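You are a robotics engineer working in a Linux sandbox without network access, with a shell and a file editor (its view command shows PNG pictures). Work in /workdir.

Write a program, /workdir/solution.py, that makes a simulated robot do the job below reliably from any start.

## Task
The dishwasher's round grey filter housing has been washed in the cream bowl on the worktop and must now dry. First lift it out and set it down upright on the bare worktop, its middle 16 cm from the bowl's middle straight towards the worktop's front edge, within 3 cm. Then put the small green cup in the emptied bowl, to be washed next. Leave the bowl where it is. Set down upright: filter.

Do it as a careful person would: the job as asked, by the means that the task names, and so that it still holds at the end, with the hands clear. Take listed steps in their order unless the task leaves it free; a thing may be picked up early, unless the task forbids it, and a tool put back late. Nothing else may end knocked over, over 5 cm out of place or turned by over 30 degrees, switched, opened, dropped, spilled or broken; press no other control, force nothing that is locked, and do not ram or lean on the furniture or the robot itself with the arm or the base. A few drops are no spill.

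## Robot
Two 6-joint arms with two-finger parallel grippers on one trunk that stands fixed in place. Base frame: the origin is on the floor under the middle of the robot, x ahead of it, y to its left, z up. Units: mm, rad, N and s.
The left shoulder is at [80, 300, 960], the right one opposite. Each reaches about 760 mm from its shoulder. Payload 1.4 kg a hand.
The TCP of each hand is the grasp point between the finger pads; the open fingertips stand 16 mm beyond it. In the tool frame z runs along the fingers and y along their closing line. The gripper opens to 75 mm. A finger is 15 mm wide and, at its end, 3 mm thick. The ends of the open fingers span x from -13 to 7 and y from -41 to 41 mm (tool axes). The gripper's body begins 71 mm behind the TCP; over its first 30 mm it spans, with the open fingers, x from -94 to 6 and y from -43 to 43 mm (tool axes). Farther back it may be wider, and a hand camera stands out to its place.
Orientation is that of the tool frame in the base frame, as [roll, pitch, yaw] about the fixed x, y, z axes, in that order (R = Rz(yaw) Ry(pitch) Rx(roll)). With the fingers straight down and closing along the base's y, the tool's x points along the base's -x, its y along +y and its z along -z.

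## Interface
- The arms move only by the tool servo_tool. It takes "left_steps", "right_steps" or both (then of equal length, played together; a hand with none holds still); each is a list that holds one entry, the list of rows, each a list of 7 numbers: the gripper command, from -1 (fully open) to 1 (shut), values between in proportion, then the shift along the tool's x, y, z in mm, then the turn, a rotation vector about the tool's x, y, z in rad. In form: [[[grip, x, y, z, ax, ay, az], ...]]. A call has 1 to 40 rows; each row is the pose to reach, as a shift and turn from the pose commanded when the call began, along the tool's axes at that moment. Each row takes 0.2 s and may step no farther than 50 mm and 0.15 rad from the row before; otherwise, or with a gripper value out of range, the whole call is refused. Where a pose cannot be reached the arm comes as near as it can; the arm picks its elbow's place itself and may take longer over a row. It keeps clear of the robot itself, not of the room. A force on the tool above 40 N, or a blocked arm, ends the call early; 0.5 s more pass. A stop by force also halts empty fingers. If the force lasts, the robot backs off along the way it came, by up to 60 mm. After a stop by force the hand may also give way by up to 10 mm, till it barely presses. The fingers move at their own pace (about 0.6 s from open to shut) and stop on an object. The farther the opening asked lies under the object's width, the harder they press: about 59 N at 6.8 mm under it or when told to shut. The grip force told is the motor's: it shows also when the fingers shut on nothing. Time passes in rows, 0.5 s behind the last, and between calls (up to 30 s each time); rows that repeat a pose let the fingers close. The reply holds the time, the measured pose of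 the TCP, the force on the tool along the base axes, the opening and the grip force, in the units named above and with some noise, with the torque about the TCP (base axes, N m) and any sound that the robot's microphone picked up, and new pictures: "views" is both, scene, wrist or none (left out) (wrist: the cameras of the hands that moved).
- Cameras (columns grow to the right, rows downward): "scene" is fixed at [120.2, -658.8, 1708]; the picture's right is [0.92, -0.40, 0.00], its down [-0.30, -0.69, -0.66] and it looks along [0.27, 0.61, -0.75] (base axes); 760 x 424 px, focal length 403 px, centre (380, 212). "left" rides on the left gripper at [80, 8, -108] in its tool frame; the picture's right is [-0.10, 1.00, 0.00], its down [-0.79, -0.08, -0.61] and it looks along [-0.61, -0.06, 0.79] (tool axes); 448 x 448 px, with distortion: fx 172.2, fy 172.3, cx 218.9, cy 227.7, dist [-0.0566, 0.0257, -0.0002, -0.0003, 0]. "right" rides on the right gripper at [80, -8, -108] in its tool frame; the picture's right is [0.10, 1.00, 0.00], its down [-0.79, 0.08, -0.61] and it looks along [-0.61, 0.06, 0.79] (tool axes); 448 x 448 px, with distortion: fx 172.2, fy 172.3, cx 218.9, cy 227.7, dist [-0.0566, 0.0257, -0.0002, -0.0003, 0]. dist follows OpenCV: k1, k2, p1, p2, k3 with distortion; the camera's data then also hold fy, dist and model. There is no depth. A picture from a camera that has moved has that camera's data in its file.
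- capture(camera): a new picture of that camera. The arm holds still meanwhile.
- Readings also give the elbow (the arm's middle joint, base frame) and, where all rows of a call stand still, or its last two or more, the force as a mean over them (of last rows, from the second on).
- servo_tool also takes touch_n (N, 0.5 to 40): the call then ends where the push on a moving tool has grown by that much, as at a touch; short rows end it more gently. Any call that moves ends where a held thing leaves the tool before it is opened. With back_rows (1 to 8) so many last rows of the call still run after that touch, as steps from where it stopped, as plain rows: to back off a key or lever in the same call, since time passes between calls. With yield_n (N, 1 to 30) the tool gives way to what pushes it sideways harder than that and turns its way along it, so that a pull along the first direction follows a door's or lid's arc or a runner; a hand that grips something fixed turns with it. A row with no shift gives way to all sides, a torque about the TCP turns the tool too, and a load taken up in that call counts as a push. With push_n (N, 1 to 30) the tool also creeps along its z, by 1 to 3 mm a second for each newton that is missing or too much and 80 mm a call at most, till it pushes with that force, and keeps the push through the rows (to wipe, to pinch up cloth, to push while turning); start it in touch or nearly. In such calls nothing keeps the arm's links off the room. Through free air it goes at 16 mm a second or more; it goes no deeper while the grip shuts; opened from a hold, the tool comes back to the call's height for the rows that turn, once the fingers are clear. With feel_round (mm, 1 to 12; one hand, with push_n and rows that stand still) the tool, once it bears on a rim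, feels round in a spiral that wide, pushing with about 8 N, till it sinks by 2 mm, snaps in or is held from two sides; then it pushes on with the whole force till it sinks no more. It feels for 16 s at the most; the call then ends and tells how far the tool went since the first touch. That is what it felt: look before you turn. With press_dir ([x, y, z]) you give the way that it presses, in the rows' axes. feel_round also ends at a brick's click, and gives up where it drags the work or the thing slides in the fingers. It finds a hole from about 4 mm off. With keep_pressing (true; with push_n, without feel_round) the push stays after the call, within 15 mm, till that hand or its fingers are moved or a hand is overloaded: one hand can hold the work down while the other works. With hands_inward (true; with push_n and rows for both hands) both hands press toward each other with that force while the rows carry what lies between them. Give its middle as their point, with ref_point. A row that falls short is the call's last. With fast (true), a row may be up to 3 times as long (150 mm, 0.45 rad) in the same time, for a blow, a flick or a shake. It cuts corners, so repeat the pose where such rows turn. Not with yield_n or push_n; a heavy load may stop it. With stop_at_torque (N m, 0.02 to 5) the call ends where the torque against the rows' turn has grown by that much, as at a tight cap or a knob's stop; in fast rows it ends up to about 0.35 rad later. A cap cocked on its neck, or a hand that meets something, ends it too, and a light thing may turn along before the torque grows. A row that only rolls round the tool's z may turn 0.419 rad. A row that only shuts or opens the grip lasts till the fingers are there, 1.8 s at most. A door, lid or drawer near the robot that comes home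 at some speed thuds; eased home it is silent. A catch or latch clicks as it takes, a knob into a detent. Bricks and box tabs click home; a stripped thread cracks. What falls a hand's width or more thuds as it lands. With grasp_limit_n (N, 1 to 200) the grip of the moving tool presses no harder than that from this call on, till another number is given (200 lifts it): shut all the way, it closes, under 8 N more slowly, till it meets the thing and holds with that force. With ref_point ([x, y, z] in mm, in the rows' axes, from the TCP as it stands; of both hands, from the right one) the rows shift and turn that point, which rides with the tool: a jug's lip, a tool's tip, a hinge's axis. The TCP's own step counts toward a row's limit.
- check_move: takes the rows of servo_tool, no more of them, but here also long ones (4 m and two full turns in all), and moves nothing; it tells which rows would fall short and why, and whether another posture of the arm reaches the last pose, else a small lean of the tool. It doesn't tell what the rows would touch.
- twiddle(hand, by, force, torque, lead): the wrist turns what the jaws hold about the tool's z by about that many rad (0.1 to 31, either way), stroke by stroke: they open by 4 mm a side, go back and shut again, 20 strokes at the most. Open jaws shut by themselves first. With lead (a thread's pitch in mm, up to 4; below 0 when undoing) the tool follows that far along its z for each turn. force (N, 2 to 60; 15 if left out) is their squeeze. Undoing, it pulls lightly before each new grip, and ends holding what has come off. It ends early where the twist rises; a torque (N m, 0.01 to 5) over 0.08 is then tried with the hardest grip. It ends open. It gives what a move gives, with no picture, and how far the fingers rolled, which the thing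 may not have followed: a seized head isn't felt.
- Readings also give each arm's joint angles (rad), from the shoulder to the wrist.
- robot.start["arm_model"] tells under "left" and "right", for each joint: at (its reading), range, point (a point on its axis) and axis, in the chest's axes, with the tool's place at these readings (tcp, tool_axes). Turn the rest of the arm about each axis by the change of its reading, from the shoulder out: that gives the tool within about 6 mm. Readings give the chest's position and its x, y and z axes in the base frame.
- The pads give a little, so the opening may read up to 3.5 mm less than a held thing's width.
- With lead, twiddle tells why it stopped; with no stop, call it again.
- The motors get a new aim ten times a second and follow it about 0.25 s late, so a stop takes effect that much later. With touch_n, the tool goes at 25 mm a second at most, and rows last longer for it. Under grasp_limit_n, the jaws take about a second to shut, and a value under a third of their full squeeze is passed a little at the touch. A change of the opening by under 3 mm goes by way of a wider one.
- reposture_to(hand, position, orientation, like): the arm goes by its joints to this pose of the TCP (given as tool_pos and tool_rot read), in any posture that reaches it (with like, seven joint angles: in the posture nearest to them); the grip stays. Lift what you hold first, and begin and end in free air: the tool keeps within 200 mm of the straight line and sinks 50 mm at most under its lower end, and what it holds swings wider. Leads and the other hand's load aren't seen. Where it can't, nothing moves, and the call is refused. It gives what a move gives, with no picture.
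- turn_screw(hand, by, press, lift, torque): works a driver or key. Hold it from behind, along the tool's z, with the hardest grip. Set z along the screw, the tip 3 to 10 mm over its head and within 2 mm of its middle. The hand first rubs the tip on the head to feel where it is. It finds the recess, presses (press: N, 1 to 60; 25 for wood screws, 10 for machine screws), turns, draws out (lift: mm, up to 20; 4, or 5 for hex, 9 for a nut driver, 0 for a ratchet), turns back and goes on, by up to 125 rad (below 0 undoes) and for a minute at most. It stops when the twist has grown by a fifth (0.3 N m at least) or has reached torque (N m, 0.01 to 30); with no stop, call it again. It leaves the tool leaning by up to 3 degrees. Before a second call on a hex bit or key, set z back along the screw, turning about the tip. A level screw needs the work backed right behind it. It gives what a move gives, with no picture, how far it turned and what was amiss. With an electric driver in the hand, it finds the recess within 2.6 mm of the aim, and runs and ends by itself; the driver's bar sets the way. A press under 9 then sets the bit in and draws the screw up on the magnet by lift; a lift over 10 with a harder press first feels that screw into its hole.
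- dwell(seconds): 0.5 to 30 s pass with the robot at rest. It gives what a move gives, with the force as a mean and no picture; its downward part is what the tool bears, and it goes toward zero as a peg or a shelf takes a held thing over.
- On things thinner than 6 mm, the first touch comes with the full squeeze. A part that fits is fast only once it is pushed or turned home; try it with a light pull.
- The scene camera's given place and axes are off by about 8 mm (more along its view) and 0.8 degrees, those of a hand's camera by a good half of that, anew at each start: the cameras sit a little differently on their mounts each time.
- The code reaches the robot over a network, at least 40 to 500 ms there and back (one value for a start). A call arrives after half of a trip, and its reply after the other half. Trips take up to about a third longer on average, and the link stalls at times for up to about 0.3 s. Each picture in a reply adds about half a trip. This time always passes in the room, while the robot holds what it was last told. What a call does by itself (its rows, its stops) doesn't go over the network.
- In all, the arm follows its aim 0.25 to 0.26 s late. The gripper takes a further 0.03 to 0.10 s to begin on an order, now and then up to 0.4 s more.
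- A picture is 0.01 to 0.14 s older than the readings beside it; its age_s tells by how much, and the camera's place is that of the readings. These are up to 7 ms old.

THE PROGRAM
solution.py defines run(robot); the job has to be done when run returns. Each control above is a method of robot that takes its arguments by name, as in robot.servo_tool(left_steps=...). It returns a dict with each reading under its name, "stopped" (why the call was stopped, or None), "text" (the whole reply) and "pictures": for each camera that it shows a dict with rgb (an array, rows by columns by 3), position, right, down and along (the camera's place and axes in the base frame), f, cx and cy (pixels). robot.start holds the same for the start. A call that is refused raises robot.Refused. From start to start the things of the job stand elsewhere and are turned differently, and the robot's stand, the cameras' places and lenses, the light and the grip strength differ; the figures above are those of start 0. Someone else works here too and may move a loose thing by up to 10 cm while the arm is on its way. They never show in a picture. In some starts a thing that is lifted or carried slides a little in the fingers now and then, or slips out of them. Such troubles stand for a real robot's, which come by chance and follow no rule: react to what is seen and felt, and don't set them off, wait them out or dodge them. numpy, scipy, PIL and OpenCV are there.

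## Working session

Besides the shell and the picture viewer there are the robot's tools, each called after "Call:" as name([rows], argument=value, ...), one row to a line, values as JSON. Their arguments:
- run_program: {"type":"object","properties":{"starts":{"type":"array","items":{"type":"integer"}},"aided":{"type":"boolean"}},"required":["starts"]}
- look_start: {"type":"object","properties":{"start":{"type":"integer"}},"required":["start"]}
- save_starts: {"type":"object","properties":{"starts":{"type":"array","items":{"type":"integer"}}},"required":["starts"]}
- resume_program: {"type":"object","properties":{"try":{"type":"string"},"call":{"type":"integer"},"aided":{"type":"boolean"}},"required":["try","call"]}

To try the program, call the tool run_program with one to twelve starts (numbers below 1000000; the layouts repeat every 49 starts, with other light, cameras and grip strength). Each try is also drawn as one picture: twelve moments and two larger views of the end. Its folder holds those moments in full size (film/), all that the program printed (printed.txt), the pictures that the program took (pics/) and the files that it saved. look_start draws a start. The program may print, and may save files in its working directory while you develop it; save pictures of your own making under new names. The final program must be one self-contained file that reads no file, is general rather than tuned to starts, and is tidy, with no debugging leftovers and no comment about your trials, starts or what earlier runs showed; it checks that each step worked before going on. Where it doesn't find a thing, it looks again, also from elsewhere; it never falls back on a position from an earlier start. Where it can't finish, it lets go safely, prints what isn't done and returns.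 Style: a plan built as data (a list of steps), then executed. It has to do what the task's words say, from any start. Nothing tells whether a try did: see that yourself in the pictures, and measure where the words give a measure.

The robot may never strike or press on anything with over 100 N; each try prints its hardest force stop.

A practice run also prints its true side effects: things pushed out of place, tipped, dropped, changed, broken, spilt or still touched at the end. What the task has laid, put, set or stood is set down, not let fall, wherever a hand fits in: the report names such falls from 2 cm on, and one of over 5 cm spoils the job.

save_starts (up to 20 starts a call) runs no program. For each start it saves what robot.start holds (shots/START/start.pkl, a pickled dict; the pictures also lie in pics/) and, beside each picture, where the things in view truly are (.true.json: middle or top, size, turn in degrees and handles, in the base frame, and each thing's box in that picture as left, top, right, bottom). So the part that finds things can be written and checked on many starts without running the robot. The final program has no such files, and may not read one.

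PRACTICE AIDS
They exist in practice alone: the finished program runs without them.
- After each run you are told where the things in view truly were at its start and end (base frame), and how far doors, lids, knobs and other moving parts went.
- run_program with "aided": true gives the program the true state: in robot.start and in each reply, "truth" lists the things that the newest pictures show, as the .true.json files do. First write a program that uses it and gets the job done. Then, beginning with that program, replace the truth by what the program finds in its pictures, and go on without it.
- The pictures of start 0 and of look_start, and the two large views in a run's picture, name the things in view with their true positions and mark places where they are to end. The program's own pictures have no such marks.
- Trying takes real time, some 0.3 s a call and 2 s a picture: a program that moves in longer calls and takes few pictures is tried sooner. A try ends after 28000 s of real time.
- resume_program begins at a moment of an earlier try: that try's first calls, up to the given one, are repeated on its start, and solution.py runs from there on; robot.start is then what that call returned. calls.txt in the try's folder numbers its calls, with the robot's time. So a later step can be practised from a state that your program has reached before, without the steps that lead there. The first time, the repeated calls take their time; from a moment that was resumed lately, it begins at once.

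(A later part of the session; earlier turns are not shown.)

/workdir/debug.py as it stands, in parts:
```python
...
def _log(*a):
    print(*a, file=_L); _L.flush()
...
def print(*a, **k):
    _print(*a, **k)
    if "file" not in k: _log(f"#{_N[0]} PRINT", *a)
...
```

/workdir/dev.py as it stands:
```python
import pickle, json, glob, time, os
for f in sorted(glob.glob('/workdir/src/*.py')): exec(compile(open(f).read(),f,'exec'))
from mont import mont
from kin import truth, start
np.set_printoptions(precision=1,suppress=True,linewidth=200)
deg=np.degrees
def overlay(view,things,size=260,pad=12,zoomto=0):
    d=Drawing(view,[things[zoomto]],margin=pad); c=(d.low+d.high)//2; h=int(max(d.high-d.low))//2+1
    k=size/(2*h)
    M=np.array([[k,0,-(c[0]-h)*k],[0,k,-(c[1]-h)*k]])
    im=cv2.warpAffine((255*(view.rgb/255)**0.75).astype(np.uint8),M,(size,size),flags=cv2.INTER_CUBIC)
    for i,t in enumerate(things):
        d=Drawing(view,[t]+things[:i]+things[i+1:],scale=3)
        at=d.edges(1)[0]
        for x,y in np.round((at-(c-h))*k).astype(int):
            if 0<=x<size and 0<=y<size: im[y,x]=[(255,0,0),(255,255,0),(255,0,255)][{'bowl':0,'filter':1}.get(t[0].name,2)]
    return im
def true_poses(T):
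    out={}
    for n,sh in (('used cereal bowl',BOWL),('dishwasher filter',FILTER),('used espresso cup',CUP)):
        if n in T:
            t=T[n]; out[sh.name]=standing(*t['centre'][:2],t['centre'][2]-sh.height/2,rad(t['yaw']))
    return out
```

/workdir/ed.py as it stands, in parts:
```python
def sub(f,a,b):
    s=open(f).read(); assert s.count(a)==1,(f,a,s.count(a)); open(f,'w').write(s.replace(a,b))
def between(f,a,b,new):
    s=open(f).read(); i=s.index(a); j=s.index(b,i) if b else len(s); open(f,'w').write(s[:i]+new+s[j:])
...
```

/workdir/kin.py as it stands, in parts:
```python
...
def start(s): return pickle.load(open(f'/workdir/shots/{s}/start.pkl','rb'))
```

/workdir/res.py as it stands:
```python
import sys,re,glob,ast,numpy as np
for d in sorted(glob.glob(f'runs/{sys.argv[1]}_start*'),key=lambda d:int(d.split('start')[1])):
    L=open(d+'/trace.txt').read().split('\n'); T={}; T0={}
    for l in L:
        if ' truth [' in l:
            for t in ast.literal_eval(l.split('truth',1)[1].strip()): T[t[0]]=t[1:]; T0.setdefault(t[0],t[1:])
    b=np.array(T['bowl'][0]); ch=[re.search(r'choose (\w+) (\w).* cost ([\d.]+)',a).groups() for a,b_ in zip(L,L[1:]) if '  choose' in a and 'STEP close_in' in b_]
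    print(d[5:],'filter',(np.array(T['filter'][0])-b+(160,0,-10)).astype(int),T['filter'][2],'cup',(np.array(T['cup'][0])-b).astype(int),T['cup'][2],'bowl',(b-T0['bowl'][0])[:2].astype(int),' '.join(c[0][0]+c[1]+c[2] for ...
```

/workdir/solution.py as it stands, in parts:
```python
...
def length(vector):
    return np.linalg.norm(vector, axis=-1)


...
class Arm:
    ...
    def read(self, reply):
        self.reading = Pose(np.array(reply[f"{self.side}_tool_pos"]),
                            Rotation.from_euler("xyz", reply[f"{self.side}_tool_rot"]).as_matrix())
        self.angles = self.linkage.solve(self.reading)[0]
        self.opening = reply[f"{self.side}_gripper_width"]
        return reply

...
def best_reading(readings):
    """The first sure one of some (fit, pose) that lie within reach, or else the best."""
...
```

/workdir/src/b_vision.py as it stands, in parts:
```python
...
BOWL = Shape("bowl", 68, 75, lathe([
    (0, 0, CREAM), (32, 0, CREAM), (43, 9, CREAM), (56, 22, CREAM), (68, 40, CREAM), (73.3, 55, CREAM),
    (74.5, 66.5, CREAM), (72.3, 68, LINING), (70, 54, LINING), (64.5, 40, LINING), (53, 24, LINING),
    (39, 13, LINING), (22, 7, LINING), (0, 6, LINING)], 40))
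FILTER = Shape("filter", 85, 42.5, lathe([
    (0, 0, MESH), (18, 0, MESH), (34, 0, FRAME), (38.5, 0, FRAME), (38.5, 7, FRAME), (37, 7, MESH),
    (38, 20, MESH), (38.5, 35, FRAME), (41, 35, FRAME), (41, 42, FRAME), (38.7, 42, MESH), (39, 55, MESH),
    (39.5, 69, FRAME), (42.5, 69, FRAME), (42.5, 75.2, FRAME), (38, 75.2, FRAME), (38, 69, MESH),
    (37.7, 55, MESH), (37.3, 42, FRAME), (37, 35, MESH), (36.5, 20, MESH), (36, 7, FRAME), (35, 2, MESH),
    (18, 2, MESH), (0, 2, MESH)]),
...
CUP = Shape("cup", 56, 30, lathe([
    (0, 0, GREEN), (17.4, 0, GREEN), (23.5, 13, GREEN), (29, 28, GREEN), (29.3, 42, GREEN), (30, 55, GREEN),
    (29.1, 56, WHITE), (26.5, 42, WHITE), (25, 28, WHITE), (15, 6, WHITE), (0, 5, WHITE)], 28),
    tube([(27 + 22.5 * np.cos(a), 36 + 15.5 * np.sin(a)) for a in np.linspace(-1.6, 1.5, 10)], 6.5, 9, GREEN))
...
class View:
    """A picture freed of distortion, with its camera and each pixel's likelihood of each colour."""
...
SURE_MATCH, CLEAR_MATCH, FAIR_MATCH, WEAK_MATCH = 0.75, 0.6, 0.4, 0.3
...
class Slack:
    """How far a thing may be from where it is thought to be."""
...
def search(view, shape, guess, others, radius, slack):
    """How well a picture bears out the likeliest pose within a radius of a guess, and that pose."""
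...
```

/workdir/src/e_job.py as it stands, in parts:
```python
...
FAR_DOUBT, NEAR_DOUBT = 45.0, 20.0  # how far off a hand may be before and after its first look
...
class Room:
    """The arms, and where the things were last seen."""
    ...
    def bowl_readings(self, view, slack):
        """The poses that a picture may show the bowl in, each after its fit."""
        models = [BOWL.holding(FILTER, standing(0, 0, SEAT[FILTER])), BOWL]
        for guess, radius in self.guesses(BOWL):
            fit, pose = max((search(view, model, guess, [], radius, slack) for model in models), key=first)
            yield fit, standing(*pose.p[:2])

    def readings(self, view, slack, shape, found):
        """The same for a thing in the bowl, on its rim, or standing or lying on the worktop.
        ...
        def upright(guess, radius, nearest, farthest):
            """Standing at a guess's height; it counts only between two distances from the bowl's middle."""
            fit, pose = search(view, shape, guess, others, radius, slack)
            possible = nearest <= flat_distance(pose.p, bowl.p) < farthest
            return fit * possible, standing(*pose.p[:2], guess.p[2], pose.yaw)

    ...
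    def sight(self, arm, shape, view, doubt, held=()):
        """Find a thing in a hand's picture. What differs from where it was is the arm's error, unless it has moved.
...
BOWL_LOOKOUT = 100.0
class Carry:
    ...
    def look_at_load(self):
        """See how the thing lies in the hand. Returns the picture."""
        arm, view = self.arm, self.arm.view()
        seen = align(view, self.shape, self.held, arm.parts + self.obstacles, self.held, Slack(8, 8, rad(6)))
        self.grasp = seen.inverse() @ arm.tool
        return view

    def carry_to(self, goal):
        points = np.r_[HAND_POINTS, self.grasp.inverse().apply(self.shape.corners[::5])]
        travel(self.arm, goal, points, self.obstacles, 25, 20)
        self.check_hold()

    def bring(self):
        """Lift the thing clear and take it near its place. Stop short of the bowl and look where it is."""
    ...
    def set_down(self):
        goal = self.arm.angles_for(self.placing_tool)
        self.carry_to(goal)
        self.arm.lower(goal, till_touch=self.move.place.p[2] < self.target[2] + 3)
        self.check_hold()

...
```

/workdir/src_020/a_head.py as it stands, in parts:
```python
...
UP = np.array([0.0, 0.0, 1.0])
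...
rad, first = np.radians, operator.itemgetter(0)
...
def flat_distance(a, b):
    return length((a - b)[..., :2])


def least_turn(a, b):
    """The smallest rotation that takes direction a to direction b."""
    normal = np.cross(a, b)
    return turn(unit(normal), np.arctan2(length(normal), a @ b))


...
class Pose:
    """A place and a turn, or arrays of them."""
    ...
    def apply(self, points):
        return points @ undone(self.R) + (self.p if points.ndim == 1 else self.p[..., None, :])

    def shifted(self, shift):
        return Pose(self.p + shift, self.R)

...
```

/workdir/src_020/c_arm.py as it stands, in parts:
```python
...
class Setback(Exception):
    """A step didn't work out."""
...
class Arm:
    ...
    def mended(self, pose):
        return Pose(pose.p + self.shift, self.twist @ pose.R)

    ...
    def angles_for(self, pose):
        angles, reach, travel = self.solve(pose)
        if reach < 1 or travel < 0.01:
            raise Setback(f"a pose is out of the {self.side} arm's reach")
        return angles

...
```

```bash
cd /workdir && sed -n 900,1330p solution.py
```

```text
    """Spots where the thing could be set down on its way, each with the cost of going on from there."""
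    endings = [place_costs(arm, handling, spot, obstacles).min(0) + handling.costs for arm in arms]
    targets = []
    for halt in halts:
        tools = standing(*halt) @ handling.grasps
        onward = [by_yaw(pose_costs(arm, tools, handling.opening, obstacles)) + ending
                  for arm, ending in zip(arms, endings)]
        targets.append((halt, np.min(onward, axis=(0, 2, 3)) + 0.4))
    return sorted(targets, key=lambda target: np.sort(target[1])[:12].mean())[:12]


def best_placing(arm, handling, grasp, place, obstacles):
    """The cheapest tool pose to let go of a thing, as it now lies in the hand, at about a planned place."""
    spins = rad(np.arange(-40, 41, 5))
    tools, costs = handling.placings(Pose(np.tile(place.p, (len(spins), 1)), place.spun(spins).R), grasp)
    costs = pose_costs(arm, tools, handling.opening, obstacles, costs + spins ** 2)
    if costs.min() == np.inf:
        raise Setback(f"the {handling.shape.name} can't be set down as it is held")
    return tools[np.unravel_index(np.argmin(costs), costs.shape)]


def headroom(arm, path, points, obstacles, margin):
    """The least shoulder lift that keeps some points of the tool frame above everything along a path."""
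    for lift in np.arange(0, 0.7, 0.01):
        swept = arm.mended(arm.linkage.pose(path - lift * SHOULDER)).apply(points)
        floor = np.full(swept.shape[:-1], WORKTOP_Z)
        for shape, pose in obstacles:
            corners, middle = pose.apply(shape.corners), pose.apply(shape.middle)
            over = flat_distance(swept, middle) < flat_distance(corners, middle).max() + margin
            floor[over] = floor[over].clip(corners[:, 2].max())
        if (swept[..., 2] > floor + margin).all():
            break
    return lift * SHOULDER


def travel(arm, goal, points, obstacles, margin, pace):
    """Go up as far as needed and across to above some joint angles."""
    lift = headroom(arm, np.linspace(arm.angles, goal, 25), points, obstacles, margin)
    arm.follow([arm.angles - lift, goal - lift], pace)


# ---------------------------------------------------------------- keeping track of things

WORK_AREA, WORK_RADIUS = standing(550, 30), 420.0
REST_SWING = rad(40)
FALLEN_LEAN = rad(12)
GREEN_IN_BOWL = 0.025  # this much of the bowl's mouth, at least, is green when the cup is in it
LEAST_FIT = {BOWL: FAIR_MATCH, FILTER: FAIR_MATCH + 0.1, CUP: FAIR_MATCH}  # the robot's links are grey too
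FAR_DOUBT, NEAR_DOUBT = 45.0, 20.0  # how far off a hand may be before and after its first look


def is_inside(shape, pose, bowl):
    return flat_distance(pose.apply(shape.middle), bowl.p) < 55


def best_reading(readings):
    """The first sure one of some (fit, pose) that lie within reach, or else the best."""
    best = (0.0, None)
    for fit, pose in readings:
        if fit > best[0] and pose.p[0] < FARTHEST_X:
            best = (fit, pose)
        if best[0] > SURE_MATCH:
            break
    return best


class Room:
    """The arms, and where the things were last seen."""

    def __init__(self, robot):
        self.robot = robot
        self.arms = [Arm(robot, side) for side in ("left", "right")]
        self.poses, self.dropped = {}, set()
        self.overview = None

    def others(self, *shapes):
        return [(shape, pose) for shape, pose in self.poses.items() if shape not in shapes]

    def in_bowl(self, shape):
        return shape is not BOWL and is_inside(shape, self.poses[shape], self.poses[BOWL])

    def rest(self, arm, swing=REST_SWING):
        pose = arm.rest_pose(swing)
        goal = arm.linkage.solve(pose)[0]
        if self.poses and np.abs(goal - arm.angles).max() > 0.05:
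            travel(arm, goal, HAND_POINTS, self.others(), 35, 40)
        arm.reposture(pose)

    def views(self):
        """Pictures of the worktop from ever other places, each with how far off its camera may be."""
        for swing in (REST_SWING, 0, -REST_SWING / 2):
            for arm in self.arms:
                self.rest(arm, swing)
            self.overview = View(self.robot.capture(camera="scene")["pictures"]["scene"])
            yield self.overview, Slack(40, 5, rad(1), np.inf)
            for arm in self.arms if swing <= 0 else []:
                yield arm.view(), Slack(60, 20, rad(4), np.inf)

    def guesses(self, shape):
        """Where to look on the worktop, and how far around: near where a thing was, and then all over."""
        if shape in self.poses:
            yield standing(*self.poses[shape].p[:2]), 130
        yield WORK_AREA, WORK_RADIUS

    def bowl_readings(self, view, slack):
        """The poses that a picture may show the bowl in, each after its fit."""
        models = [BOWL.holding(FILTER, standing(0, 0, SEAT[FILTER])), BOWL]
        for guess, radius in self.guesses(BOWL):
            fit, pose = max((search(view, model, guess, [], radius, slack) for model in models), key=first)
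            yield fit, standing(*pose.p[:2])

    def readings(self, view, slack, shape, found):
        """The same for a thing in the bowl, on its rim, or standing or lying on the worktop.

        How a thing lies in the bowl is left for a hand's camera to tell.
        """
        bowl, others = found[BOWL], list(found.items())
        seat = bowl.shifted(UP * SEAT[shape])

        def upright(guess, radius, nearest, farthest):
            """Standing at a guess's height; it counts only between two distances from the bowl's middle."""
            fit, pose = search(view, shape, guess, others, radius, slack)
            possible = nearest <= flat_distance(pose.p, bowl.p) < farthest
            return fit * possible, standing(*pose.p[:2], guess.p[2], pose.yaw)

        seated = upright(seat, 20, 0, 35)
        in_bowl = seated[1] if seated[0] > FAIR_MATCH else seat
        if shape is CUP and view.share([GREEN], bowl.apply(disc(66, BOWL.height))[None]) > GREEN_IN_BOWL:
            yield 1.0, in_bowl
        perched = upright(bowl.shifted(UP * BOWL.height), BOWL.radius, 55, 85) if shape in self.dropped else seated
        yield perched if perched[0] > seated[0] + 0.12 else seated
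        spots = [standing(*likeliest_spot(view, shape, *guess)[:2]) for guess in self.guesses(shape)]
        for guess, radius in [*self.guesses(shape), *zip(spots, itertools.repeat(40))]:
            yield upright(guess, radius, 85, np.inf)
        for guess in [*spots, seat]:
            fit, pose = search_fallen(view, shape, guess.p + shape.middle, others, slack, guess is seat)
            yield fit - 0.08, in_bowl if is_inside(shape, pose, bowl) else pose

    def survey(self):
        """Draw the hands back and find all the things anew."""
        found = {}
        for view, slack in self.views():
            for shape in (BOWL, FILTER, CUP):
                if shape not in found and (shape is BOWL or BOWL in found):
                    fit, pose = best_reading(self.bowl_readings(view, slack) if shape is BOWL
                                             else self.readings(view, slack, shape, found))
                    if fit > LEAST_FIT[shape]:
                        found[shape] = pose
            if len(found) == 3:
                break
        else:
            raise Setback("not found: " + ", ".join(s.name for s in (BOWL, FILTER, CUP) if s not in found))
        self.poses = found
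        for arm in self.arms:
            self.rest(arm)

    def sight(self, arm, shape, view, doubt, held=()):
        """Find a thing in a hand's picture. What differs from where it was is the arm's error, unless it has moved.

        held lists the (shape, pose) in the hand. Returns whether the thing has moved.
        """
        base, carried = BOWL if self.in_bowl(shape) else shape, dict(held)
        group = [base] + [s for s in (FILTER, CUP) if base is BOWL and s not in carried and self.in_bowl(s)]
        model, known = base, self.poses[base]
        for member in group[1:]:
            model = model.holding(member, known.inverse() @ self.poses[member])
        others = arm.parts + list(held) + self.others(*group, *carried)
        fallen = known.lean > FALLEN_LEAN
        slack = Slack(doubt, 0.7 * doubt, rad(10 if fallen else 1.5 + doubt / 12), rad(30) * (doubt > NEAR_DOUBT))
        fit, seen = search(view, model, known, others, doubt, slack)
        if fit < CLEAR_MATCH:
            far_fit, far_seen = search(view, model, known, others, 130, slack)
            fit, seen = max((fit, seen), (far_fit - 0.1, far_seen), key=first)
        if fit < WEAK_MATCH:
            raise Setback(f"the {shape.name} isn't in the {arm.side} hand's picture")
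        rotation = seen.R if fallen else least_turn(seen.R[:, 2], known.R[:, 2]) @ seen.R
        offset = (seen.apply(base.middle) - known.apply(base.middle)) * (1, 1, 0)
        moved = length(offset) > doubt
        pose = Pose(known.apply(base.middle) + moved * offset - rotation @ base.middle, rotation)
        for member in group:
            self.poses[member] = pose @ known.inverse() @ self.poses[member]
        correction = pose @ seen.inverse()
        arm.mend(correction)
        view.camera = correction @ view.camera
        if shape is not base:
            self.sight_in_bowl(arm, shape, view)
        return moved

    def sight_in_bowl(self, arm, shape, view):
        others, pose, slack = arm.parts + self.others(shape), self.poses[shape], Slack(8, 3, rad(6), rad(45))
        pose = spin_to_handle(view, shape, align(view, shape, pose, others, pose, slack), others, slack)
        fit = match(view, shape, pose, others)
        if fit < FAIR_MATCH:
            fallen = search_fallen(view, shape, pose.apply(shape.middle), others, Slack(15, 10, 0), True)
            fit, pose = max((fit, pose), (fallen[0] - 0.1, fallen[1]), key=first)
        if fit < WEAK_MATCH:
            raise Setback(f"the {shape.name} can't be made out in the bowl")
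        self.poses[shape] = pose

    def bare_spots(self, shape):
        """Spots between a thing and the bowl, off the worktop's edge, with nothing but wood near them."""
        here, bowl = self.poses[shape].p, self.poses[BOWL].p
        front = min(here[0], bowl[0] - FILTER_DISTANCE) + 25
        low, high = sorted((here[1], bowl[1]))
        for x, y in itertools.product(np.arange(front, front + 200, 40), np.arange(low - 40, high + 60, 40)):
            spot = np.array([x, y, WORKTOP_Z])
            taken = any(flat_distance(spot, pose.p) < other.radius + 85 for other, pose in self.others(shape))
            if not taken and self.overview.share([WOOD, CREAM], spot + disc(48, 0)[None]) > 0.93:
                yield spot


# ---------------------------------------------------------------- carrying one thing

BOWL_LOOKOUT = 100.0


class Carry:
    """Taking a thing to a spot given from the bowl, or to a halt on the way there. Each step checks itself."""

    def __init__(self, room, shape, offset):
        self.room, self.shape, self.offset = room, shape, offset
        self.handling = self.move = self.grasp = self.origin = None

    @property
    def arm(self):
        return self.move.arm

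    @property
    def obstacles(self):
        return self.room.others(self.shape)

    @property
    def target(self):
        return self.room.poses[BOWL].p + self.offset

    @property
    def wanted_tool(self):
        return self.room.poses[self.shape] @ self.move.grasp

    @property
    def held(self):
        return self.arm.tool @ self.grasp.inverse()

    @property
    def placing_tool(self):
        return best_placing(self.arm, self.handling, self.grasp, self.move.place, self.obstacles)

    def choose(self, arms=None):
        """Pick arm and grasp. Where the hand doesn't fit into the bowl with a lying cup, it stays a little higher."""
        room, shape, arms = self.room, self.shape, arms or self.room.arms
        self.handling = (FALLEN_HANDLING if room.poses[shape].lean > FALLEN_LEAN else HANDLING)[shape]
        upright = self.handling is HANDLING[shape]
        targets = [(self.target + UP * rise, 0.04 * rise) for rise in ([0] if upright else [0, 7, 14])]
        move = best_move(arms, self.handling, room.poses[shape], targets, self.obstacles)
        if move is None or upright and move.cost > 1.1:
            halts = halt_targets(room.arms, HANDLING[shape], self.target, room.bare_spots(shape), self.obstacles)
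            halts = halts if upright else [(spot, np.median(onward)) for spot, onward in halts]
            move = cheapest([move, best_move(arms, self.handling, room.poses[shape], halts, self.obstacles)])
        if move is None:
            raise Setback(f"no hand can take the {shape.name} to its place")
        self.move = move

    def look_from_above(self):
        """Hover high over the thing, look, and choose anew, till the hand hovers over the grasp that it will take."""
        arm = self.arm
        arm.open_to(FULL_OPENING)
        for look in range(4):
            aimed, things = self.wanted_tool, self.room.others()
            goal = arm.angles_for(aimed.backed(APPROACH))
            goal = goal - headroom(arm, goal[None], HAND_POINTS, things, 50)
            travel(arm, goal, HAND_POINTS, things, 35, 40)
            arm.follow([goal])
            self.room.sight(arm, self.shape, arm.view(), FAR_DOUBT)
            if look == 0 or not is_near(aimed, self.wanted_tool, 10, rad(8)):
                self.choose([arm])
            if is_near(aimed, self.wanted_tool, 20, rad(23)):
                return
        raise Setback(f"the {self.shape.name} isn't found twice in one place")

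    def close_in(self):
        """Near the thing along the fingers, looking again at each stop."""
        arm = self.arm
        arm.open_to(self.handling.opening)
        for distance, rise in ((APPROACH + 10, 15), (APPROACH - 5, 0)):
            for _ in range(3):
                arm.reach(self.wanted_tool.backed(distance).shifted(UP * rise), 2 + rise / 4)
                before = self.wanted_tool.inverse() @ arm.tool
                if self.room.sight(arm, self.shape, arm.view(), NEAR_DOUBT):
                    raise Setback(f"the {self.shape.name} has been moved")
                if length((self.wanted_tool.inverse() @ arm.tool).p - before.p) < 4 + rise:
                    break
        for distance in (APPROACH / 2, 0):
            arm.reach(self.wanted_tool.backed(distance), 2.5, 6)

    def grip(self):
        self.arm.open_to(0)
        self.check_hold()
        self.arm.failed_ways.clear()
        self.grasp, self.origin = self.room.poses[self.shape].inverse() @ self.arm.tool, self.arm.angles

    def check_hold(self):
        least, most = self.handling.widths
        if not least < self.arm.opening < most:
            raise Setback(f"the {self.shape.name} isn't in the fingers: they are {self.arm.opening:.0f} mm apart")

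    def look_at_load(self):
        """See how the thing lies in the hand. Returns the picture."""
        arm, view = self.arm, self.arm.view()
        seen = align(view, self.shape, self.held, arm.parts + self.obstacles, self.held, Slack(8, 8, rad(6)))
        self.grasp = seen.inverse() @ arm.tool
        return view

    def carry_to(self, goal):
        points = np.r_[HAND_POINTS, self.grasp.inverse().apply(self.shape.corners[::5])]
        travel(self.arm, goal, points, self.obstacles, 25, 20)
        self.check_hold()

    def bring(self):
        """Lift the thing clear and take it near its place. Stop short of the bowl and look where it is."""
        tool, target = self.placing_tool, self.target
        short = max(BOWL_LOOKOUT - flat_distance(tool.p, self.room.poses[BOWL].p), 0)
        self.carry_to(self.arm.angles_for(tool.shifted(short * (0.6 * UP - unit(tool.R[:, 2] * (1, 1, 0))))))
        view = self.look_at_load()
        if short:
            self.room.sight(self.arm, BOWL, view, FAR_DOUBT, [(self.shape, self.held)])
            self.move = replace(self.move, place=self.move.place.shifted(self.target - target))

    def set_down(self):
        goal = self.arm.angles_for(self.placing_tool)
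        self.carry_to(goal)
        self.arm.lower(goal, till_touch=self.move.place.p[2] < self.target[2] + 3)
        self.check_hold()

    def let_go(self):
        """Open, centre the fingers on the thing as it has settled, draw them back, and see that it stays."""
        arm, shape, grasp = self.arm, self.shape, self.grasp
        arm.release(max(opening for opening in np.arange(self.handling.opening, FULL_OPENING + 1, 2)
                        if opening == self.handling.opening or hand_gap(grasp, opening, shape.corners) > 4))
        self.look_at_load()
        stood = self.room.poses[shape] = self.held
        self.grasp = None
        self.room.dropped.discard(shape)
        aside = arm.tool.inverse().apply(stood.apply(self.move.grasp.p))[1]
        tool = arm.tool.shifted(np.clip(aside, -10, 10) * arm.tool.R[:, 1])
        for _ in range(3):
            arm.withdraw(tool, APPROACH)
            fit, seen = search(arm.view(), shape, stood, arm.parts + self.obstacles, 40, Slack(20, 20, rad(8)))
            if fit < FAIR_MATCH or length(seen.apply(grasp.p) - arm.tool.p) > APPROACH / 2:
                return
            tool = tool.shifted(-4 * UP)
        raise Setback(f"the {shape.name} clings to the fingers")

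    def note_failure(self):
        """A way in that led to no hold is tried again only for want of a better one."""
        if self.move is not None and self.origin is None:
            self.arm.failed_ways.append(self.wanted_tool.R[:, 2])

    def put_back(self):
        """Set what the hand still holds down where it came from."""
        if self.grasp is not None:
            self.arm.open_to(0)
            if self.arm.opening < 2.5:
                if self.held.p[2] > self.target[2] + 30:
                    self.room.dropped.add(self.shape)
                self.grasp = None
            else:
                self.carry_to(self.origin)
                self.arm.lower(self.origin)

    def free_hand(self):
        if self.grasp is not None:
            self.let_go()
        elif self.move is not None:
            self.arm.release(max(self.handling.opening, self.arm.opening))
            self.arm.withdraw(self.arm.tool, APPROACH)


# ---------------------------------------------------------------- the plan

FILTER_DISTANCE = 160.0
ROUNDS = 12


@dataclass(frozen=True)
class Goal:
    """A thing is to stand at an offset from the bowl, within a tolerance; steps are how it gets there."""
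    words: str
    shape: Shape
    offset: np.ndarray
    tolerance: float
    steps: list

    def is_met(self, room):
        """A thing that has slipped out of the hand onto its place is still to be set down properly."""
        pose = room.poses[self.shape]
        in_place = flat_distance(pose.p, room.poses[BOWL].p + self.offset) < self.tolerance
        return in_place and pose.lean < FALLEN_LEAN and self.shape not in room.dropped


CARRY_STEPS = [Carry.choose, Carry.look_from_above, Carry.close_in, Carry.grip, Carry.bring, Carry.set_down,
               Carry.let_go]
RECOVERY_STEPS = [Carry.note_failure, Carry.put_back, Carry.free_hand]
PLAN = [
    Goal("stand the filter on the worktop in front of the bowl", FILTER, -FILTER_DISTANCE * X_AXIS, 18, CARRY_STEPS),
    Goal("put the cup in the bowl", CUP, SEAT[CUP] * UP, 40, CARRY_STEPS),
]


def run(robot):
    room, pending = Room(robot), PLAN
    for round_number in range(ROUNDS + 1):
        carry = None
        try:
            room.survey()
            pending = [goal for goal in PLAN if not goal.is_met(room)]
            if not pending or round_number == ROUNDS:
                break
            carry = Carry(room, pending[0].shape, pending[0].offset)
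            for step in pending[0].steps:
                step(carry)
        except (Setback, robot.Refused) as setback:
            print(f"Setback: {setback}")
            if carry is None:
                break
            for step in RECOVERY_STEPS:
                with contextlib.suppress(Setback, robot.Refused):
                    step(carry)
    print("\n".join(f"Not done: {goal.words}" for goal in pending) or "Done.")
```

View /workdir/runs/025_start44/film.png

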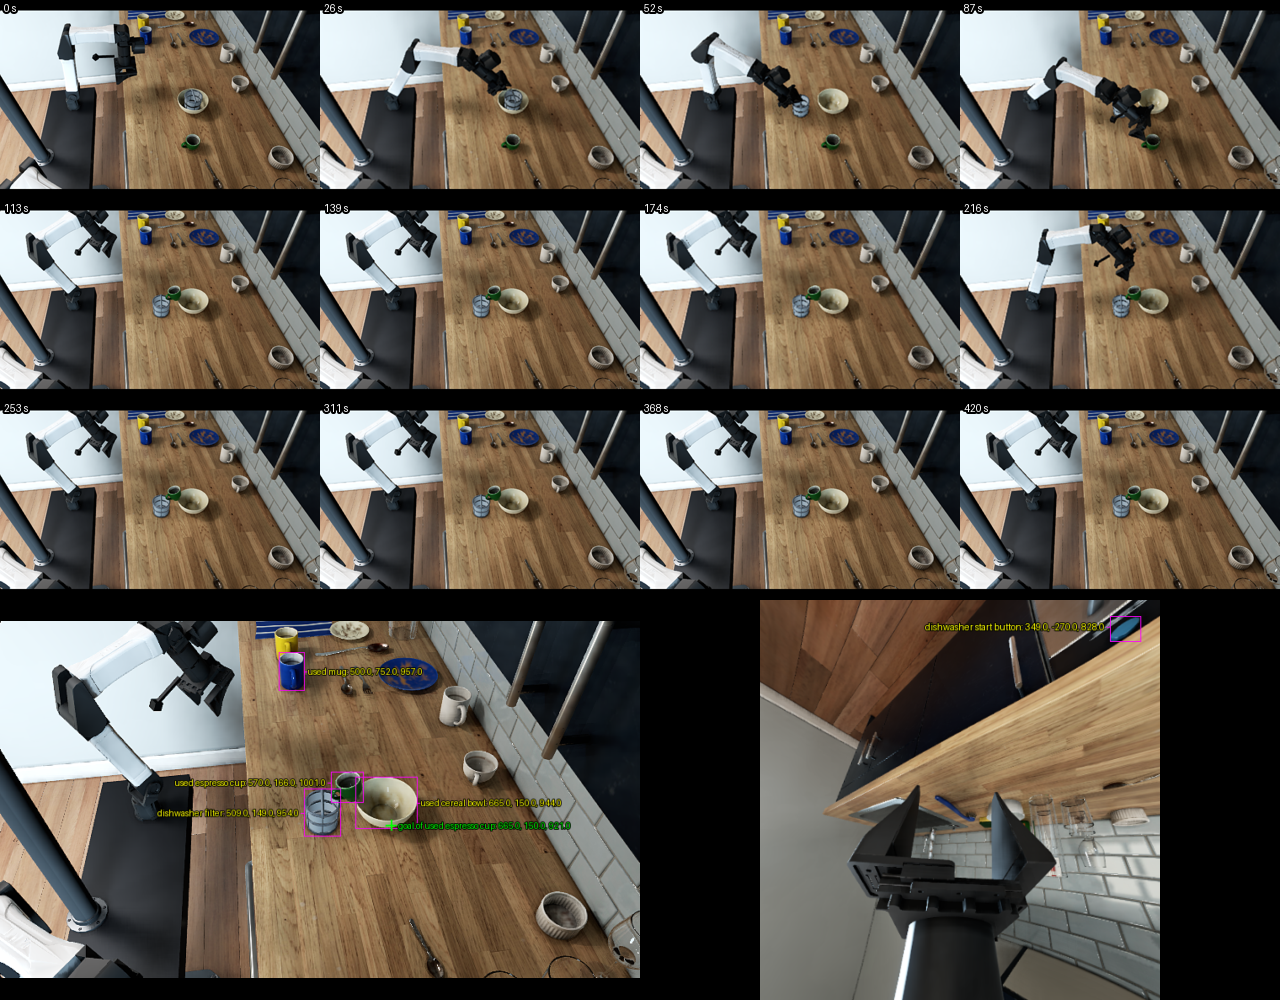

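```bash
cd /workdir && python res.py 025; ls runs/025_start44 runs/025_start44/pics runs/025_start44/film; cut -c1-170 runs/025_start44/calls.txt | sed -n 55,100p
```

```text
runs/025_start44:
calls.txt
film
film.png
pics
printed.txt
solution.py

runs/025_start44/film:
00_0s.png
01_26s.png
02_52s.png
03_87s.png
04_113s.png
05_139s.png
06_174s.png
07_216s.png
08_253s.png
09_311s.png
10_368s.png
11_420s.png

runs/025_start44/pics:
000_left.json
000_left.png
000_right.json
000_right.png
000_scene.json
000_scene.png
003_scene.json
003_scene.png
010_left.json
010_left.png
014_left.json
014_left.png
017_left.json
017_left.png
021_left.json
021_left.png
028_left.json
028_left.png
043_left.json
043_left.png
046_left.json
046_left.png
051_scene.json
051_scene.png
058_left.json
058_left.png
062_left.json
062_left.png
064_left.json
064_left.png
078_scene.json
078_scene.png
085_left.json
085_left.png
093_scene.json
093_scene.png
100_left.json
100_left.png
107_scene.json
107_scene.png
114_left.json
114_left.png
121_scene.json
121_scene.png
128_left.json
128_left.png
135_scene.json
135_scene.png
142_left.json
142_left.png
149_scene.json
149_scene.png
156_left.json
156_left.png
163_scene.json
163_scene.png
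170_left.json
170_left.png
176_scene.json
176_scene.png
182_left.json
182_left.png
189_scene.json
189_scene.png
195_left.json
195_left.png
202_scene.json
202_scene.png
208_left.json
208_left.png
212_left.json
212_left.png
219_scene.json
219_scene.png
55 94.5 s servo_tool
56 96.3 s servo_tool
57 101.8 s servo_tool
58 102.9 s servo_tool
59 104.4 s servo_tool
60 106.9 s servo_tool
61 111.2 s servo_tool
62 112.1 s reposture_to
63 113.0 s reposture_to
64 113.2 s capture
65 119.1 s reposture_to
66 120.0 s reposture_to
67 121.2 s servo_tool
68 124.9 s servo_tool
69 126.2 s servo_tool
70 127.1 s servo_tool
71 130.4 s servo_tool
72 133.1 s servo_tool
73 136.8 s servo_tool
74 137.7 s reposture_to
75 138.6 s reposture_to
76 138.8 s capture
77 145.5 s reposture_to
78 146.4 s reposture_to
79 147.7 s servo_tool
80 151.4 s servo_tool
81 152.7 s servo_tool
82 153.6 s servo_tool
83 156.4 s servo_tool
84 159.2 s servo_tool
85 162.9 s servo_tool
86 163.8 s reposture_to
87 164.7 s reposture_to
88 164.8 s capture
89 173.4 s reposture_to
90 174.3 s reposture_to
91 175.6 s servo_tool
92 179.3 s servo_tool
93 180.7 s servo_tool
94 181.5 s servo_tool
95 185.6 s servo_tool
96 188.3 s servo_tool
97 192.0 s servo_tool
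98 192.9 s reposture_to
99 193.8 s reposture_to
100 194.0 s captureTraceback (most recent call last):
  File "/workdir/res.py", line 3, in <module>
    L=open(d+'/trace.txt').read().split('\n'); T={}; T0={}
      ~~~~^^^^^^^^^^^^^^^^
FileNotFoundError: [Errno 2] No such file or directory: 'runs/025_start40/trace.txt'
```

```bash
cd /workdir && cat debug.py | head -70; echo ------; cat t6.py; echo ------; cat tip.py; echo -----; cat ed.py; cat build.sh
```

```text
# ======================================================================== development logging
import pickle as _pk, time as _tm, traceback as _tb
np.set_printoptions(precision=1, suppress=True, linewidth=220)
_L = open("trace.txt", "w"); _N = [0]; _IMS = []; _REC = []; _T = {}
def _log(*a):
    print(*a, file=_L); _L.flush()
def _lean(R): return np.degrees(to_rotvec(least_turn(UP, R[:, 2])))[:2]
def _ps(p): return f"{p.p} lean{_lean(p.R)} yaw{np.degrees(p.yaw):.0f}"
def _overlay(view, things, label, size=300):
    d = Drawing(view, things[:1], margin=14); c = (d.low + d.high) // 2; h = int(max(d.high - d.low)) // 2 + 1; k = size / (2 * h)
    im = cv2.warpAffine((255 * (view.rgb / 255) ** 0.75).astype(np.uint8), np.array([[k, 0, -(c[0] - h) * k], [0, k, -(c[1] - h) * k]]), (size, size), flags=cv2.INTER_CUBIC)
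    for i, t in enumerate(things):
        if t[0].name == "palm": continue
        for x, y in np.round((Drawing(view, [t] + things[:i] + things[i + 1:], scale=3).edges(2)[0] - (c - h)) * k).astype(int):
            if 0 <= x < size and 0 <= y < size: im[y, x] = {"bowl": (255, 0, 0), "filter": (255, 255, 0), "cup": (255, 0, 255)}.get(t[0].name, (0, 255, 255))
    cv2.putText(im, f"{_N[0]} {label}", (3, 14), 0, 0.45, (255, 255, 0), 1); _IMS.append(im)
class _Proxy:
    def __init__(s, r): s.r = r; s.start = r.start; s.Refused = r.Refused
    def __getattr__(s, n):
        f = getattr(s.r, n)
        def g(**k):
            o = f(**k); _N[0] += 1; _T["last"] = o
            if o.get("stopped") or "out of reach" in o["text"] or "sound" in o["text"] or "heard" in o["text"]:
                _log(f"  #{_N[0]} !!", o.get("stopped"), [l for l in o["text"].split("\n") if not l.startswith(("left_", "right_", "chest", "left j", "right j"))])
            if "truth" in o and o.get("pictures"):
                _log(f"  #{_N[0]} truth", [(t["name"].split()[-1], t["centre"], t.get("yaw"), t.get("tilt")) for t in o["truth"] if t["name"].split()[-1] in ("filter", "bowl", "cup")])
            return o
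        return g
def _wrap(owner, name, after):
    f = owner[name] if isinstance(owner, dict) else getattr(owner, name)
    def g(*a, **k):
        r = f(*a, **k); after(r, *a, **k); return r
    g.__name__ = name
    owner.__setitem__(name, g) if isinstance(owner, dict) else setattr(owner, name, g)
    return g
def _after_search(r, view, shape, guess, others, radius, slack):
    if radius in (10, 15, 35): return
    _log(f"  #{_N[0]} search {shape.name} r{radius:.0f} fit {r[0]:.2f} d{r[1].apply(shape.middle) - guess.apply(shape.middle)} {_ps(r[1])}")
_wrap(globals(), "search", _after_search)
_wrap(globals(), "search_fallen", lambda r, v, sh, *a: _log(f"  #{_N[0]} fallen {sh.name} fit {r[0]:.2f} {_ps(r[1])}"))
def _after_play(r, a, aims, pace):
    cmd = a.linkage.pose(a.aim)
    _log(f"  #{_N[0]} {a.side[0]} t{_T['last']['clock']} at {a.tool.p} cmd-read {cmd.p - a.reading.p} sag {1000 * a.sag} w{a.opening} F{_T['last'][a.side + '_force']}")
_wrap(Arm, "play", _after_play)
_wrap(Arm, "reach", lambda r, a, pose, *x: _log(f"     reach err {a.tool.p - pose.p} {np.degrees(to_rotvec(a.tool.R @ pose.R.T))}"))
_wrap(Arm, "view", lambda r, a: a.opening > 72 and _log(f"  #{_N[0]} mount {a.camera_offsets[-1][0]:.2f} {a.camera_offsets[-1][1]}"))
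def _after_sight(r, room, arm, shape, view, doubt, held=()):
    hidden = dict(held)
    _log(f"  #{_N[0]} sight {shape.name} moved {r} shift {arm.shift} twist {np.degrees(to_rotvec(arm.twist))} {_ps(room.poses[shape])}")
    _overlay(view, [(shape, room.poses[shape])] + arm.parts + room.others(shape, *hidden) + list(hidden.items()), "sight")
_wrap(Room, "sight", _after_sight)
_wrap(Room, "sight_in_bowl", lambda r, room, arm, sh, v: _log(f"  #{_N[0]} in bowl fit {match(v, sh, room.poses[sh], arm.parts + room.others(sh)):.2f} p{Drawing(v, [(sh, room.poses[sh])] + arm.parts + room.others(sh)).presence(MAIN_COLOURS[sh]):.2f}"))
_wrap(globals(), "best_reading", lambda r, g: _log(f"  #{_N[0]} best reading {r[0]:.2f}", r[1] and _ps(r[1])))
def _after_survey(r, room):
    _log(f"#{_N[0]} SURVEY", {s.name: _ps(p) for s, p in room.poses.items()})
    _overlay(room.overview, room.others(), "survey")
_wrap(Room, "survey", _after_survey)
def _after_choose(r, c, arms=None):
    t = c.wanted_tool; p = c.move.place @ c.move.grasp
    f = lambda t: f"az{np.degrees(np.arctan2(t.R[1, 2], t.R[0, 2])):.0f} t{np.degrees(np.arccos(-t.R[2, 2])):.0f} r{c.arm.solve(t)[1]:.0f}"
    _log(f"  choose {c.shape.name} {c.arm.side} cost {c.move.cost:.2f} {f(t)} -> {f(p)} place {_ps(c.move.place)}")
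_wrap(Carry, "choose", _after_choose)
def _after_grasp(view, c):
    g = c.grasp.inverse(); h = c.arm.tool @ g
    _log(f"  #{_N[0]} in hand {g.apply(c.shape.middle)} planned {c.move.grasp.inverse().apply(c.shape.middle)} turn {np.degrees(to_rotvec(g.R @ c.move.grasp.R))} {_ps(h)}")
    _overlay(view, [(c.shape, h)] + c.arm.parts, "held")
_wrap(Carry, "look_at_load", _after_grasp)
_wrap(Arm, "withdraw", lambda r, a, tool, d: _log(f"  #{_N[0]} withdrawn w{a.opening}, end err {tool.inverse().apply(a.tool.p)} from {tool.p}"))
------
from dev import *
import re,sys,ast
from multiprocessing import Pool
cv2.setNumThreads(1)
class R: pass
def load(f):
    j=json.load(open(f[:-3]+'json')); j['rgb']=cv2.imread(f)[:,:,::-1]; return j
def truths(d):
    out={}
    for l in open(d+'/trace.txt'):
        if ' truth [' in l:
            out[int(re.search(r'#(\d+)',l).group(1))]={t[0]:t[1:] for t in ast.literal_eval(l.split('truth',1)[1].strip())}
    return out
def survey(room,v,T):
    sl=Slack(40,5,rad(1),np.inf); t0=time.time(); fit,b=best_reading(room.bowl_readings(v,sl))
    if fit<FAIR_MATCH: return f'NO BOWL {fit:.2f}'
    found={BOWL:b}; e=b.apply(BOWL.middle)-T['bowl'][0]; out=f"b{fit:.2f}"+f" BAD{e}"*int(length(e)>60)
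    for sh in (FILTER,CUP):
        fit,p=best_reading(room.readings(v,sl,sh,found))
        if fit<FAIR_MATCH: out+=f" {sh.name[0]} NONE{fit:.2f} {T.get(sh.name)}"; continue
        found[sh]=p
        if sh.name not in T: out+=f" {sh.name[0]} hidden but {fit:.2f} {p.p}"; continue
        err=length(p.apply(sh.middle)-T[sh.name][0]-e); tl=T[sh.name][2]
        out+=f" {sh.name[0]}{fit:.2f}"+f" e{err:.0f}"*int(err>18)+f" l{deg(p.lean):.0f}/{tl}"*int(tl>10 or p.lean>.2)
    room.poses=found
    return out+f" {time.time()-t0:.0f}s"*(time.time()-t0>6)
def one(d):
    r=R()
    if d.isdigit():
        r.start=start(int(d)); T={k.split()[-1]:(t['centre'],0,0) for k,t in truth(int(d)).items() if k in ('used cereal bowl','dishwasher filter','used espresso cup')}
        return d+' '+survey(Room(r),View(r.start['pictures']['scene']),T)
    r.start=start(int(d.split('start')[1])%49); room=Room(r); TT=truths(d); last=None; out=[]
    pics=[f for f in sorted(glob.glob(d+'/pics/*.png')) if not os.path.basename(f).startswith('000')]
    for f,n in zip(pics,sorted(TT)):
        T=TT[n]; key=str({k:np.round(np.array(v[0])/5).tolist() for k,v in T.items()})
        if 'scene' not in f or 'bowl' not in T or key==last: continue
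        last=key; out.append(f"#{n} "+survey(room,View(load(f)),T))
    return d[5:]+' '+' | '.join(out)
if __name__=='__main__':
    np.set_printoptions(precision=0)
    with Pool(2) as P:
        for o in P.imap(one,sys.argv[1:]): print(o,end='; ' if len(o)<60 else '\n',flush=True)
------


# ======================================================================== practice: lay the thing on its side once
_TIPPED = []
_bring = Carry.bring
def _tip(c):
    global TIP
    TIP = FILTER
    if c.shape is not TIP or _TIPPED:
        return _bring(c)
    _TIPPED.append(1)
    rng = np.random.default_rng(int(c.room.poses[CUP].p[0] * 100)); n = 6000
    az, spin = rng.uniform(-np.pi, np.pi, (2, n)); here = c.room.poses[c.shape].p
    lean = rad(60) if TIP is CUP else rad(rng.uniform(25, 80))
    Rm = turn(UP, az) @ turn(Y_AXIS, lean) @ turn(UP, spin)
    mid = here + rng.uniform(0, 0.4) * (c.target - here) + UP * 52 if TIP is CUP else here + rng.uniform(0, 0.6) * (c.target - here) + UP * 105
    if TIP is FILTER:
        Rm = np.tile(c.room.poses[FILTER].R, (n, 1, 1)); mid = here + rng.uniform(0.25, 0.68) * (c.target - here); mid[2] = WORKTOP_Z + 68 + 20 + 42
    tools = Pose(mid - Rm @ c.shape.middle, Rm) @ c.grasp
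    ok = np.flatnonzero(pose_costs(c.arm, tools, c.handling.opening, c.obstacles) < 1.5)
    k = ok[np.argmin(np.abs(wrap(az[ok] - rng.uniform(-np.pi, np.pi))))]
    goal = c.arm.angles_for(tools[k]); c.carry_to(goal); c.arm.follow([goal]); c.arm.open_to(75)
    if TIP is FILTER: c.arm.withdraw(c.arm.tool, 50)
    raise Setback("practice tip")
Carry.bring = _tip
-----
def sub(f,a,b):
    s=open(f).read(); assert s.count(a)==1,(f,a,s.count(a)); open(f,'w').write(s.replace(a,b))
def between(f,a,b,new):
    s=open(f).read(); i=s.index(a); j=s.index(b,i) if b else len(s); open(f,'w').write(s[:i]+new+s[j:])
H='src/a_head.py'; V='src/b_vision.py'; A='src/c_arm.py'; P='src/d_plan.py'; J='src/e_job.py'
#!/bin/sh
cd /workdir
if [ "$1" = final ]; then cat src/*.py > solution.py; else cat src/*.py debug.py > solution.py; fi
python -c "import ast;ast.parse(open('/workdir/solution.py').read())"; wc -l solution.py
```

```bash
cd /workdir && python -c "
from PIL import Image
a=Image.open('runs/025_start44/pics/078_scene.png').crop((330,130,530,290)).resize((560,448),Image.LANCZOS)
b=Image.open('runs/025_start44/pics/085_left.png')
c=Image.new('RGB',(1008,448)); c.paste(a,(0,0)); c.paste(b,(560,0)); c.save('/tmp/p44.png')"
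```

```text
(no output)
```

View /tmp/p44.png

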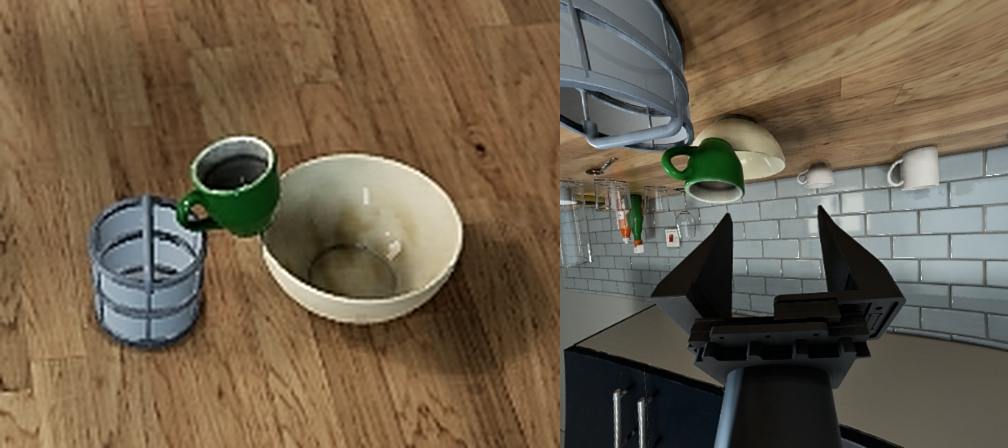

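```bash
cd /workdir && cp -r src src_025 && cp solution.py solution_025.py && cat > e10.py <<'EOF'
from ed import *
sub(J if 'def best_reading' in open(J).read() else P, '''def best_reading(readings):
    """The first sure one of some (fit, pose) that lie within reach, or else the best."""
    best = (0.0, None)
    for fit, pose in readings:
''', '''def best_reading(readings, misses):
    """The first sure one of some (fit, pose) that lie within reach, or else the best.

    A place counts the less, the more often a hand has looked there in vain.
    """
    best = (0.0, None)
    for fit, pose in readings:
        fit -= 0.1 * sum(length(pose.p - place) < 20 for place in misses)
''')
EOF
grep -n "def best_reading\|def bring\|perched\|self.poses, self.dropped\|isn't in the {arm.side}\|best_reading(self" src/*.py; cat dev.py | head -30
```

```text
src/e_job.py:17:def best_reading(readings):
src/e_job.py:34:        self.poses, self.dropped = {}, set()
src/e_job.py:91:        perched = upright(bowl.shifted(UP * BOWL.height), BOWL.radius, 55, 85) if shape in self.dropped else seated
src/e_job.py:92:        yield perched if perched[0] > seated[0] + 0.12 else seated
src/e_job.py:106:                    fit, pose = best_reading(self.bowl_readings(view, slack) if shape is BOWL
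src/e_job.py:136:            raise Setback(f"the {shape.name} isn't in the {arm.side} hand's picture")
src/e_job.py:279:    def bring(self):
import pickle, json, glob, time, os
for f in sorted(glob.glob('/workdir/src/*.py')): exec(compile(open(f).read(),f,'exec'))
from mont import mont
from kin import truth, start
np.set_printoptions(precision=1,suppress=True,linewidth=200)
deg=np.degrees
def overlay(view,things,size=260,pad=12,zoomto=0):
    d=Drawing(view,[things[zoomto]],margin=pad); c=(d.low+d.high)//2; h=int(max(d.high-d.low))//2+1
    k=size/(2*h)
    M=np.array([[k,0,-(c[0]-h)*k],[0,k,-(c[1]-h)*k]])
    im=cv2.warpAffine((255*(view.rgb/255)**0.75).astype(np.uint8),M,(size,size),flags=cv2.INTER_CUBIC)
    for i,t in enumerate(things):
        d=Drawing(view,[t]+things[:i]+things[i+1:],scale=3)
        at=d.edges(1)[0]
        for x,y in np.round((at-(c-h))*k).astype(int):
            if 0<=x<size and 0<=y<size: im[y,x]=[(255,0,0),(255,255,0),(255,0,255)][{'bowl':0,'filter':1}.get(t[0].name,2)]
    return im
def true_poses(T):
    out={}
    for n,sh in (('used cereal bowl',BOWL),('dishwasher filter',FILTER),('used espresso cup',CUP)):
        if n in T:
            t=T[n]; out[sh.name]=standing(*t['centre'][:2],t['centre'][2]-sh.height/2,rad(t['yaw']))
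    return out
```

```bash
cd /workdir && cat > e10.py <<'EOF'
from ed import *
sub(J, '''def best_reading(readings):
    """The first sure one of some (fit, pose) that lie within reach, or else the best."""
    best = (0.0, None)
    for fit, pose in readings:
''', '''def best_reading(readings, misses=()):
    """The first sure one of some (fit, pose) that lie within reach, or else the best.

    A place counts the less, the more often a hand has looked there in vain.
    """
    best = (0.0, None)
    for fit, pose in readings:
        fit -= 0.1 * sum(length(pose.p - place) < 20 for place in misses)
''')
sub(J, '''        self.poses, self.dropped = {}, set()
''', '''        self.poses, self.dropped, self.misses = {}, set(), {BOWL: [], FILTER: [], CUP: []}
''')
sub(J, '''        perched = upright(bowl.shifted(UP * BOWL.height), BOWL.radius, 55, 85) if shape in self.dropped else seated
        yield perched if perched[0] > seated[0] + 0.12 else seated
''', '''        if shape in self.dropped:
            fit, perched = upright(bowl.shifted(UP * BOWL.height), BOWL.radius, 55, BOWL.radius + shape.radius + 10)
            yield fit - 0.12, perched
        yield seated
''')
sub(J, '''                    fit, pose = best_reading(self.bowl_readings(view, slack) if shape is BOWL
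                                             else self.readings(view, slack, shape, found))
''', '''                    fit, pose = (best_reading(self.bowl_readings(view, slack)) if shape is BOWL
                                 else best_reading(self.readings(view, slack, shape, found), self.misses[shape]))
''')
sub(J, '''        if fit < WEAK_MATCH:
            raise Setback(f"the {shape.name} isn't in the {arm.side} hand's picture")
        rotation = seen.R if fallen else least_turn(seen.R[:, 2], known.R[:, 2]) @ seen.R
        offset = (seen.apply(base.middle) - known.apply(base.middle)) * (1, 1, 0)
        moved = length(offset) > doubt
        pose = Pose(known.apply(base.middle) + moved * offset - rotation @ base.middle, rotation)
''', '''        offset = seen.apply(base.middle) - known.apply(base.middle)
        if fit < WEAK_MATCH or abs(offset[2]) > FAR_DOUBT:
            self.misses[base].append(known.p)
            raise Setback(f"the {shape.name} isn't where the {arm.side} hand looks for it")
        rotation = seen.R if fallen else least_turn(seen.R[:, 2], known.R[:, 2]) @ seen.R
        moved = length(offset[:2]) > doubt
        pose = Pose(known.apply(base.middle) + moved * offset * (1, 1, 0) - rotation @ base.middle, rotation)
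''')
between(J, '    def bring(self):', '    def set_down(self):', '''    def bring(self):
        """Lift the thing clear and take it near its place. On the way into the bowl, stop short and look at it."""
        arm, target = self.arm, self.target
        path = np.linspace(arm.angles, arm.angles_for(self.placing_tool), 60)
        clear = flat_distance(arm.mended(arm.linkage.pose(path)).p, self.room.poses[BOWL].p) > BOWL_LOOKOUT
        self.carry_to(path[np.flatnonzero(clear).max(initial=0)])
        view = self.look_at_load()
        if not clear[-1]:
            self.room.sight(arm, BOWL, view, FAR_DOUBT, [(self.shape, self.held)])
            self.move = replace(self.move, place=self.move.place.shifted(self.target - target))

''')
sub('debug.py', 'lambda r, g: _log(f"  #{_N[0]} best reading', 'lambda r, *g: _log(f"  #{_N[0]} best reading')
EOF
python e10.py && cat > t10.py <<'EOF'
from dev import *
import re
class R: pass
def load(f):
    j=json.load(open(f[:-3]+'json')); j['rgb']=cv2.imread(f)[:,:,::-1]; return j
r=R(); r.start=start(44); room=Room(r); room.dropped={CUP}
v=View(load('runs/025_start44/pics/078_scene.png')); sl=Slack(40,5,rad(1),np.inf)
fit,b=best_reading(room.bowl_readings(v,sl)); found={BOWL:b}; print(fit,b.p)
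fit,found[FILTER]=best_reading(room.readings(v,sl,FILTER,found)); print(fit,found[FILTER].p)
for fit,p in room.readings(v,sl,CUP,found): print(f'{fit:.2f}',p.p,deg(p.lean).round())
zs=[]
for f in glob.glob('runs/02[0-4]*/trace.txt')+glob.glob('runs/01[5-9]*/trace.txt'):
    last=0
    for l in open(f):
        m=re.search(r'sight \w+ moved \w+ shift \[([^\]]*)\]',l)
        if m: z=float(m.group(1).split()[2]); zs.append((abs(z),f))
print(len(zs),np.percentile([z for z,_ in zs],[50,90,99,100]),sorted(zs)[-6:])
EOF
python t10.py
```

```text
Traceback (most recent call last):
  File "/workdir/t10.py", line 6, in <module>
    r=R(); r.start=start(44); room=Room(r); room.dropped={CUP}
                   ~~~~~^^^^
  File "/workdir/kin.py", line 38, in start
    def start(s): return pickle.load(open(f'/workdir/shots/{s}/start.pkl','rb'))
                                     ~~~~^^^^^^^^^^^^^^^^^^^^^^^^^^^^^^^^^^^^^^
FileNotFoundError: [Errno 2] No such file or directory: '/workdir/shots/44/start.pkl'
```

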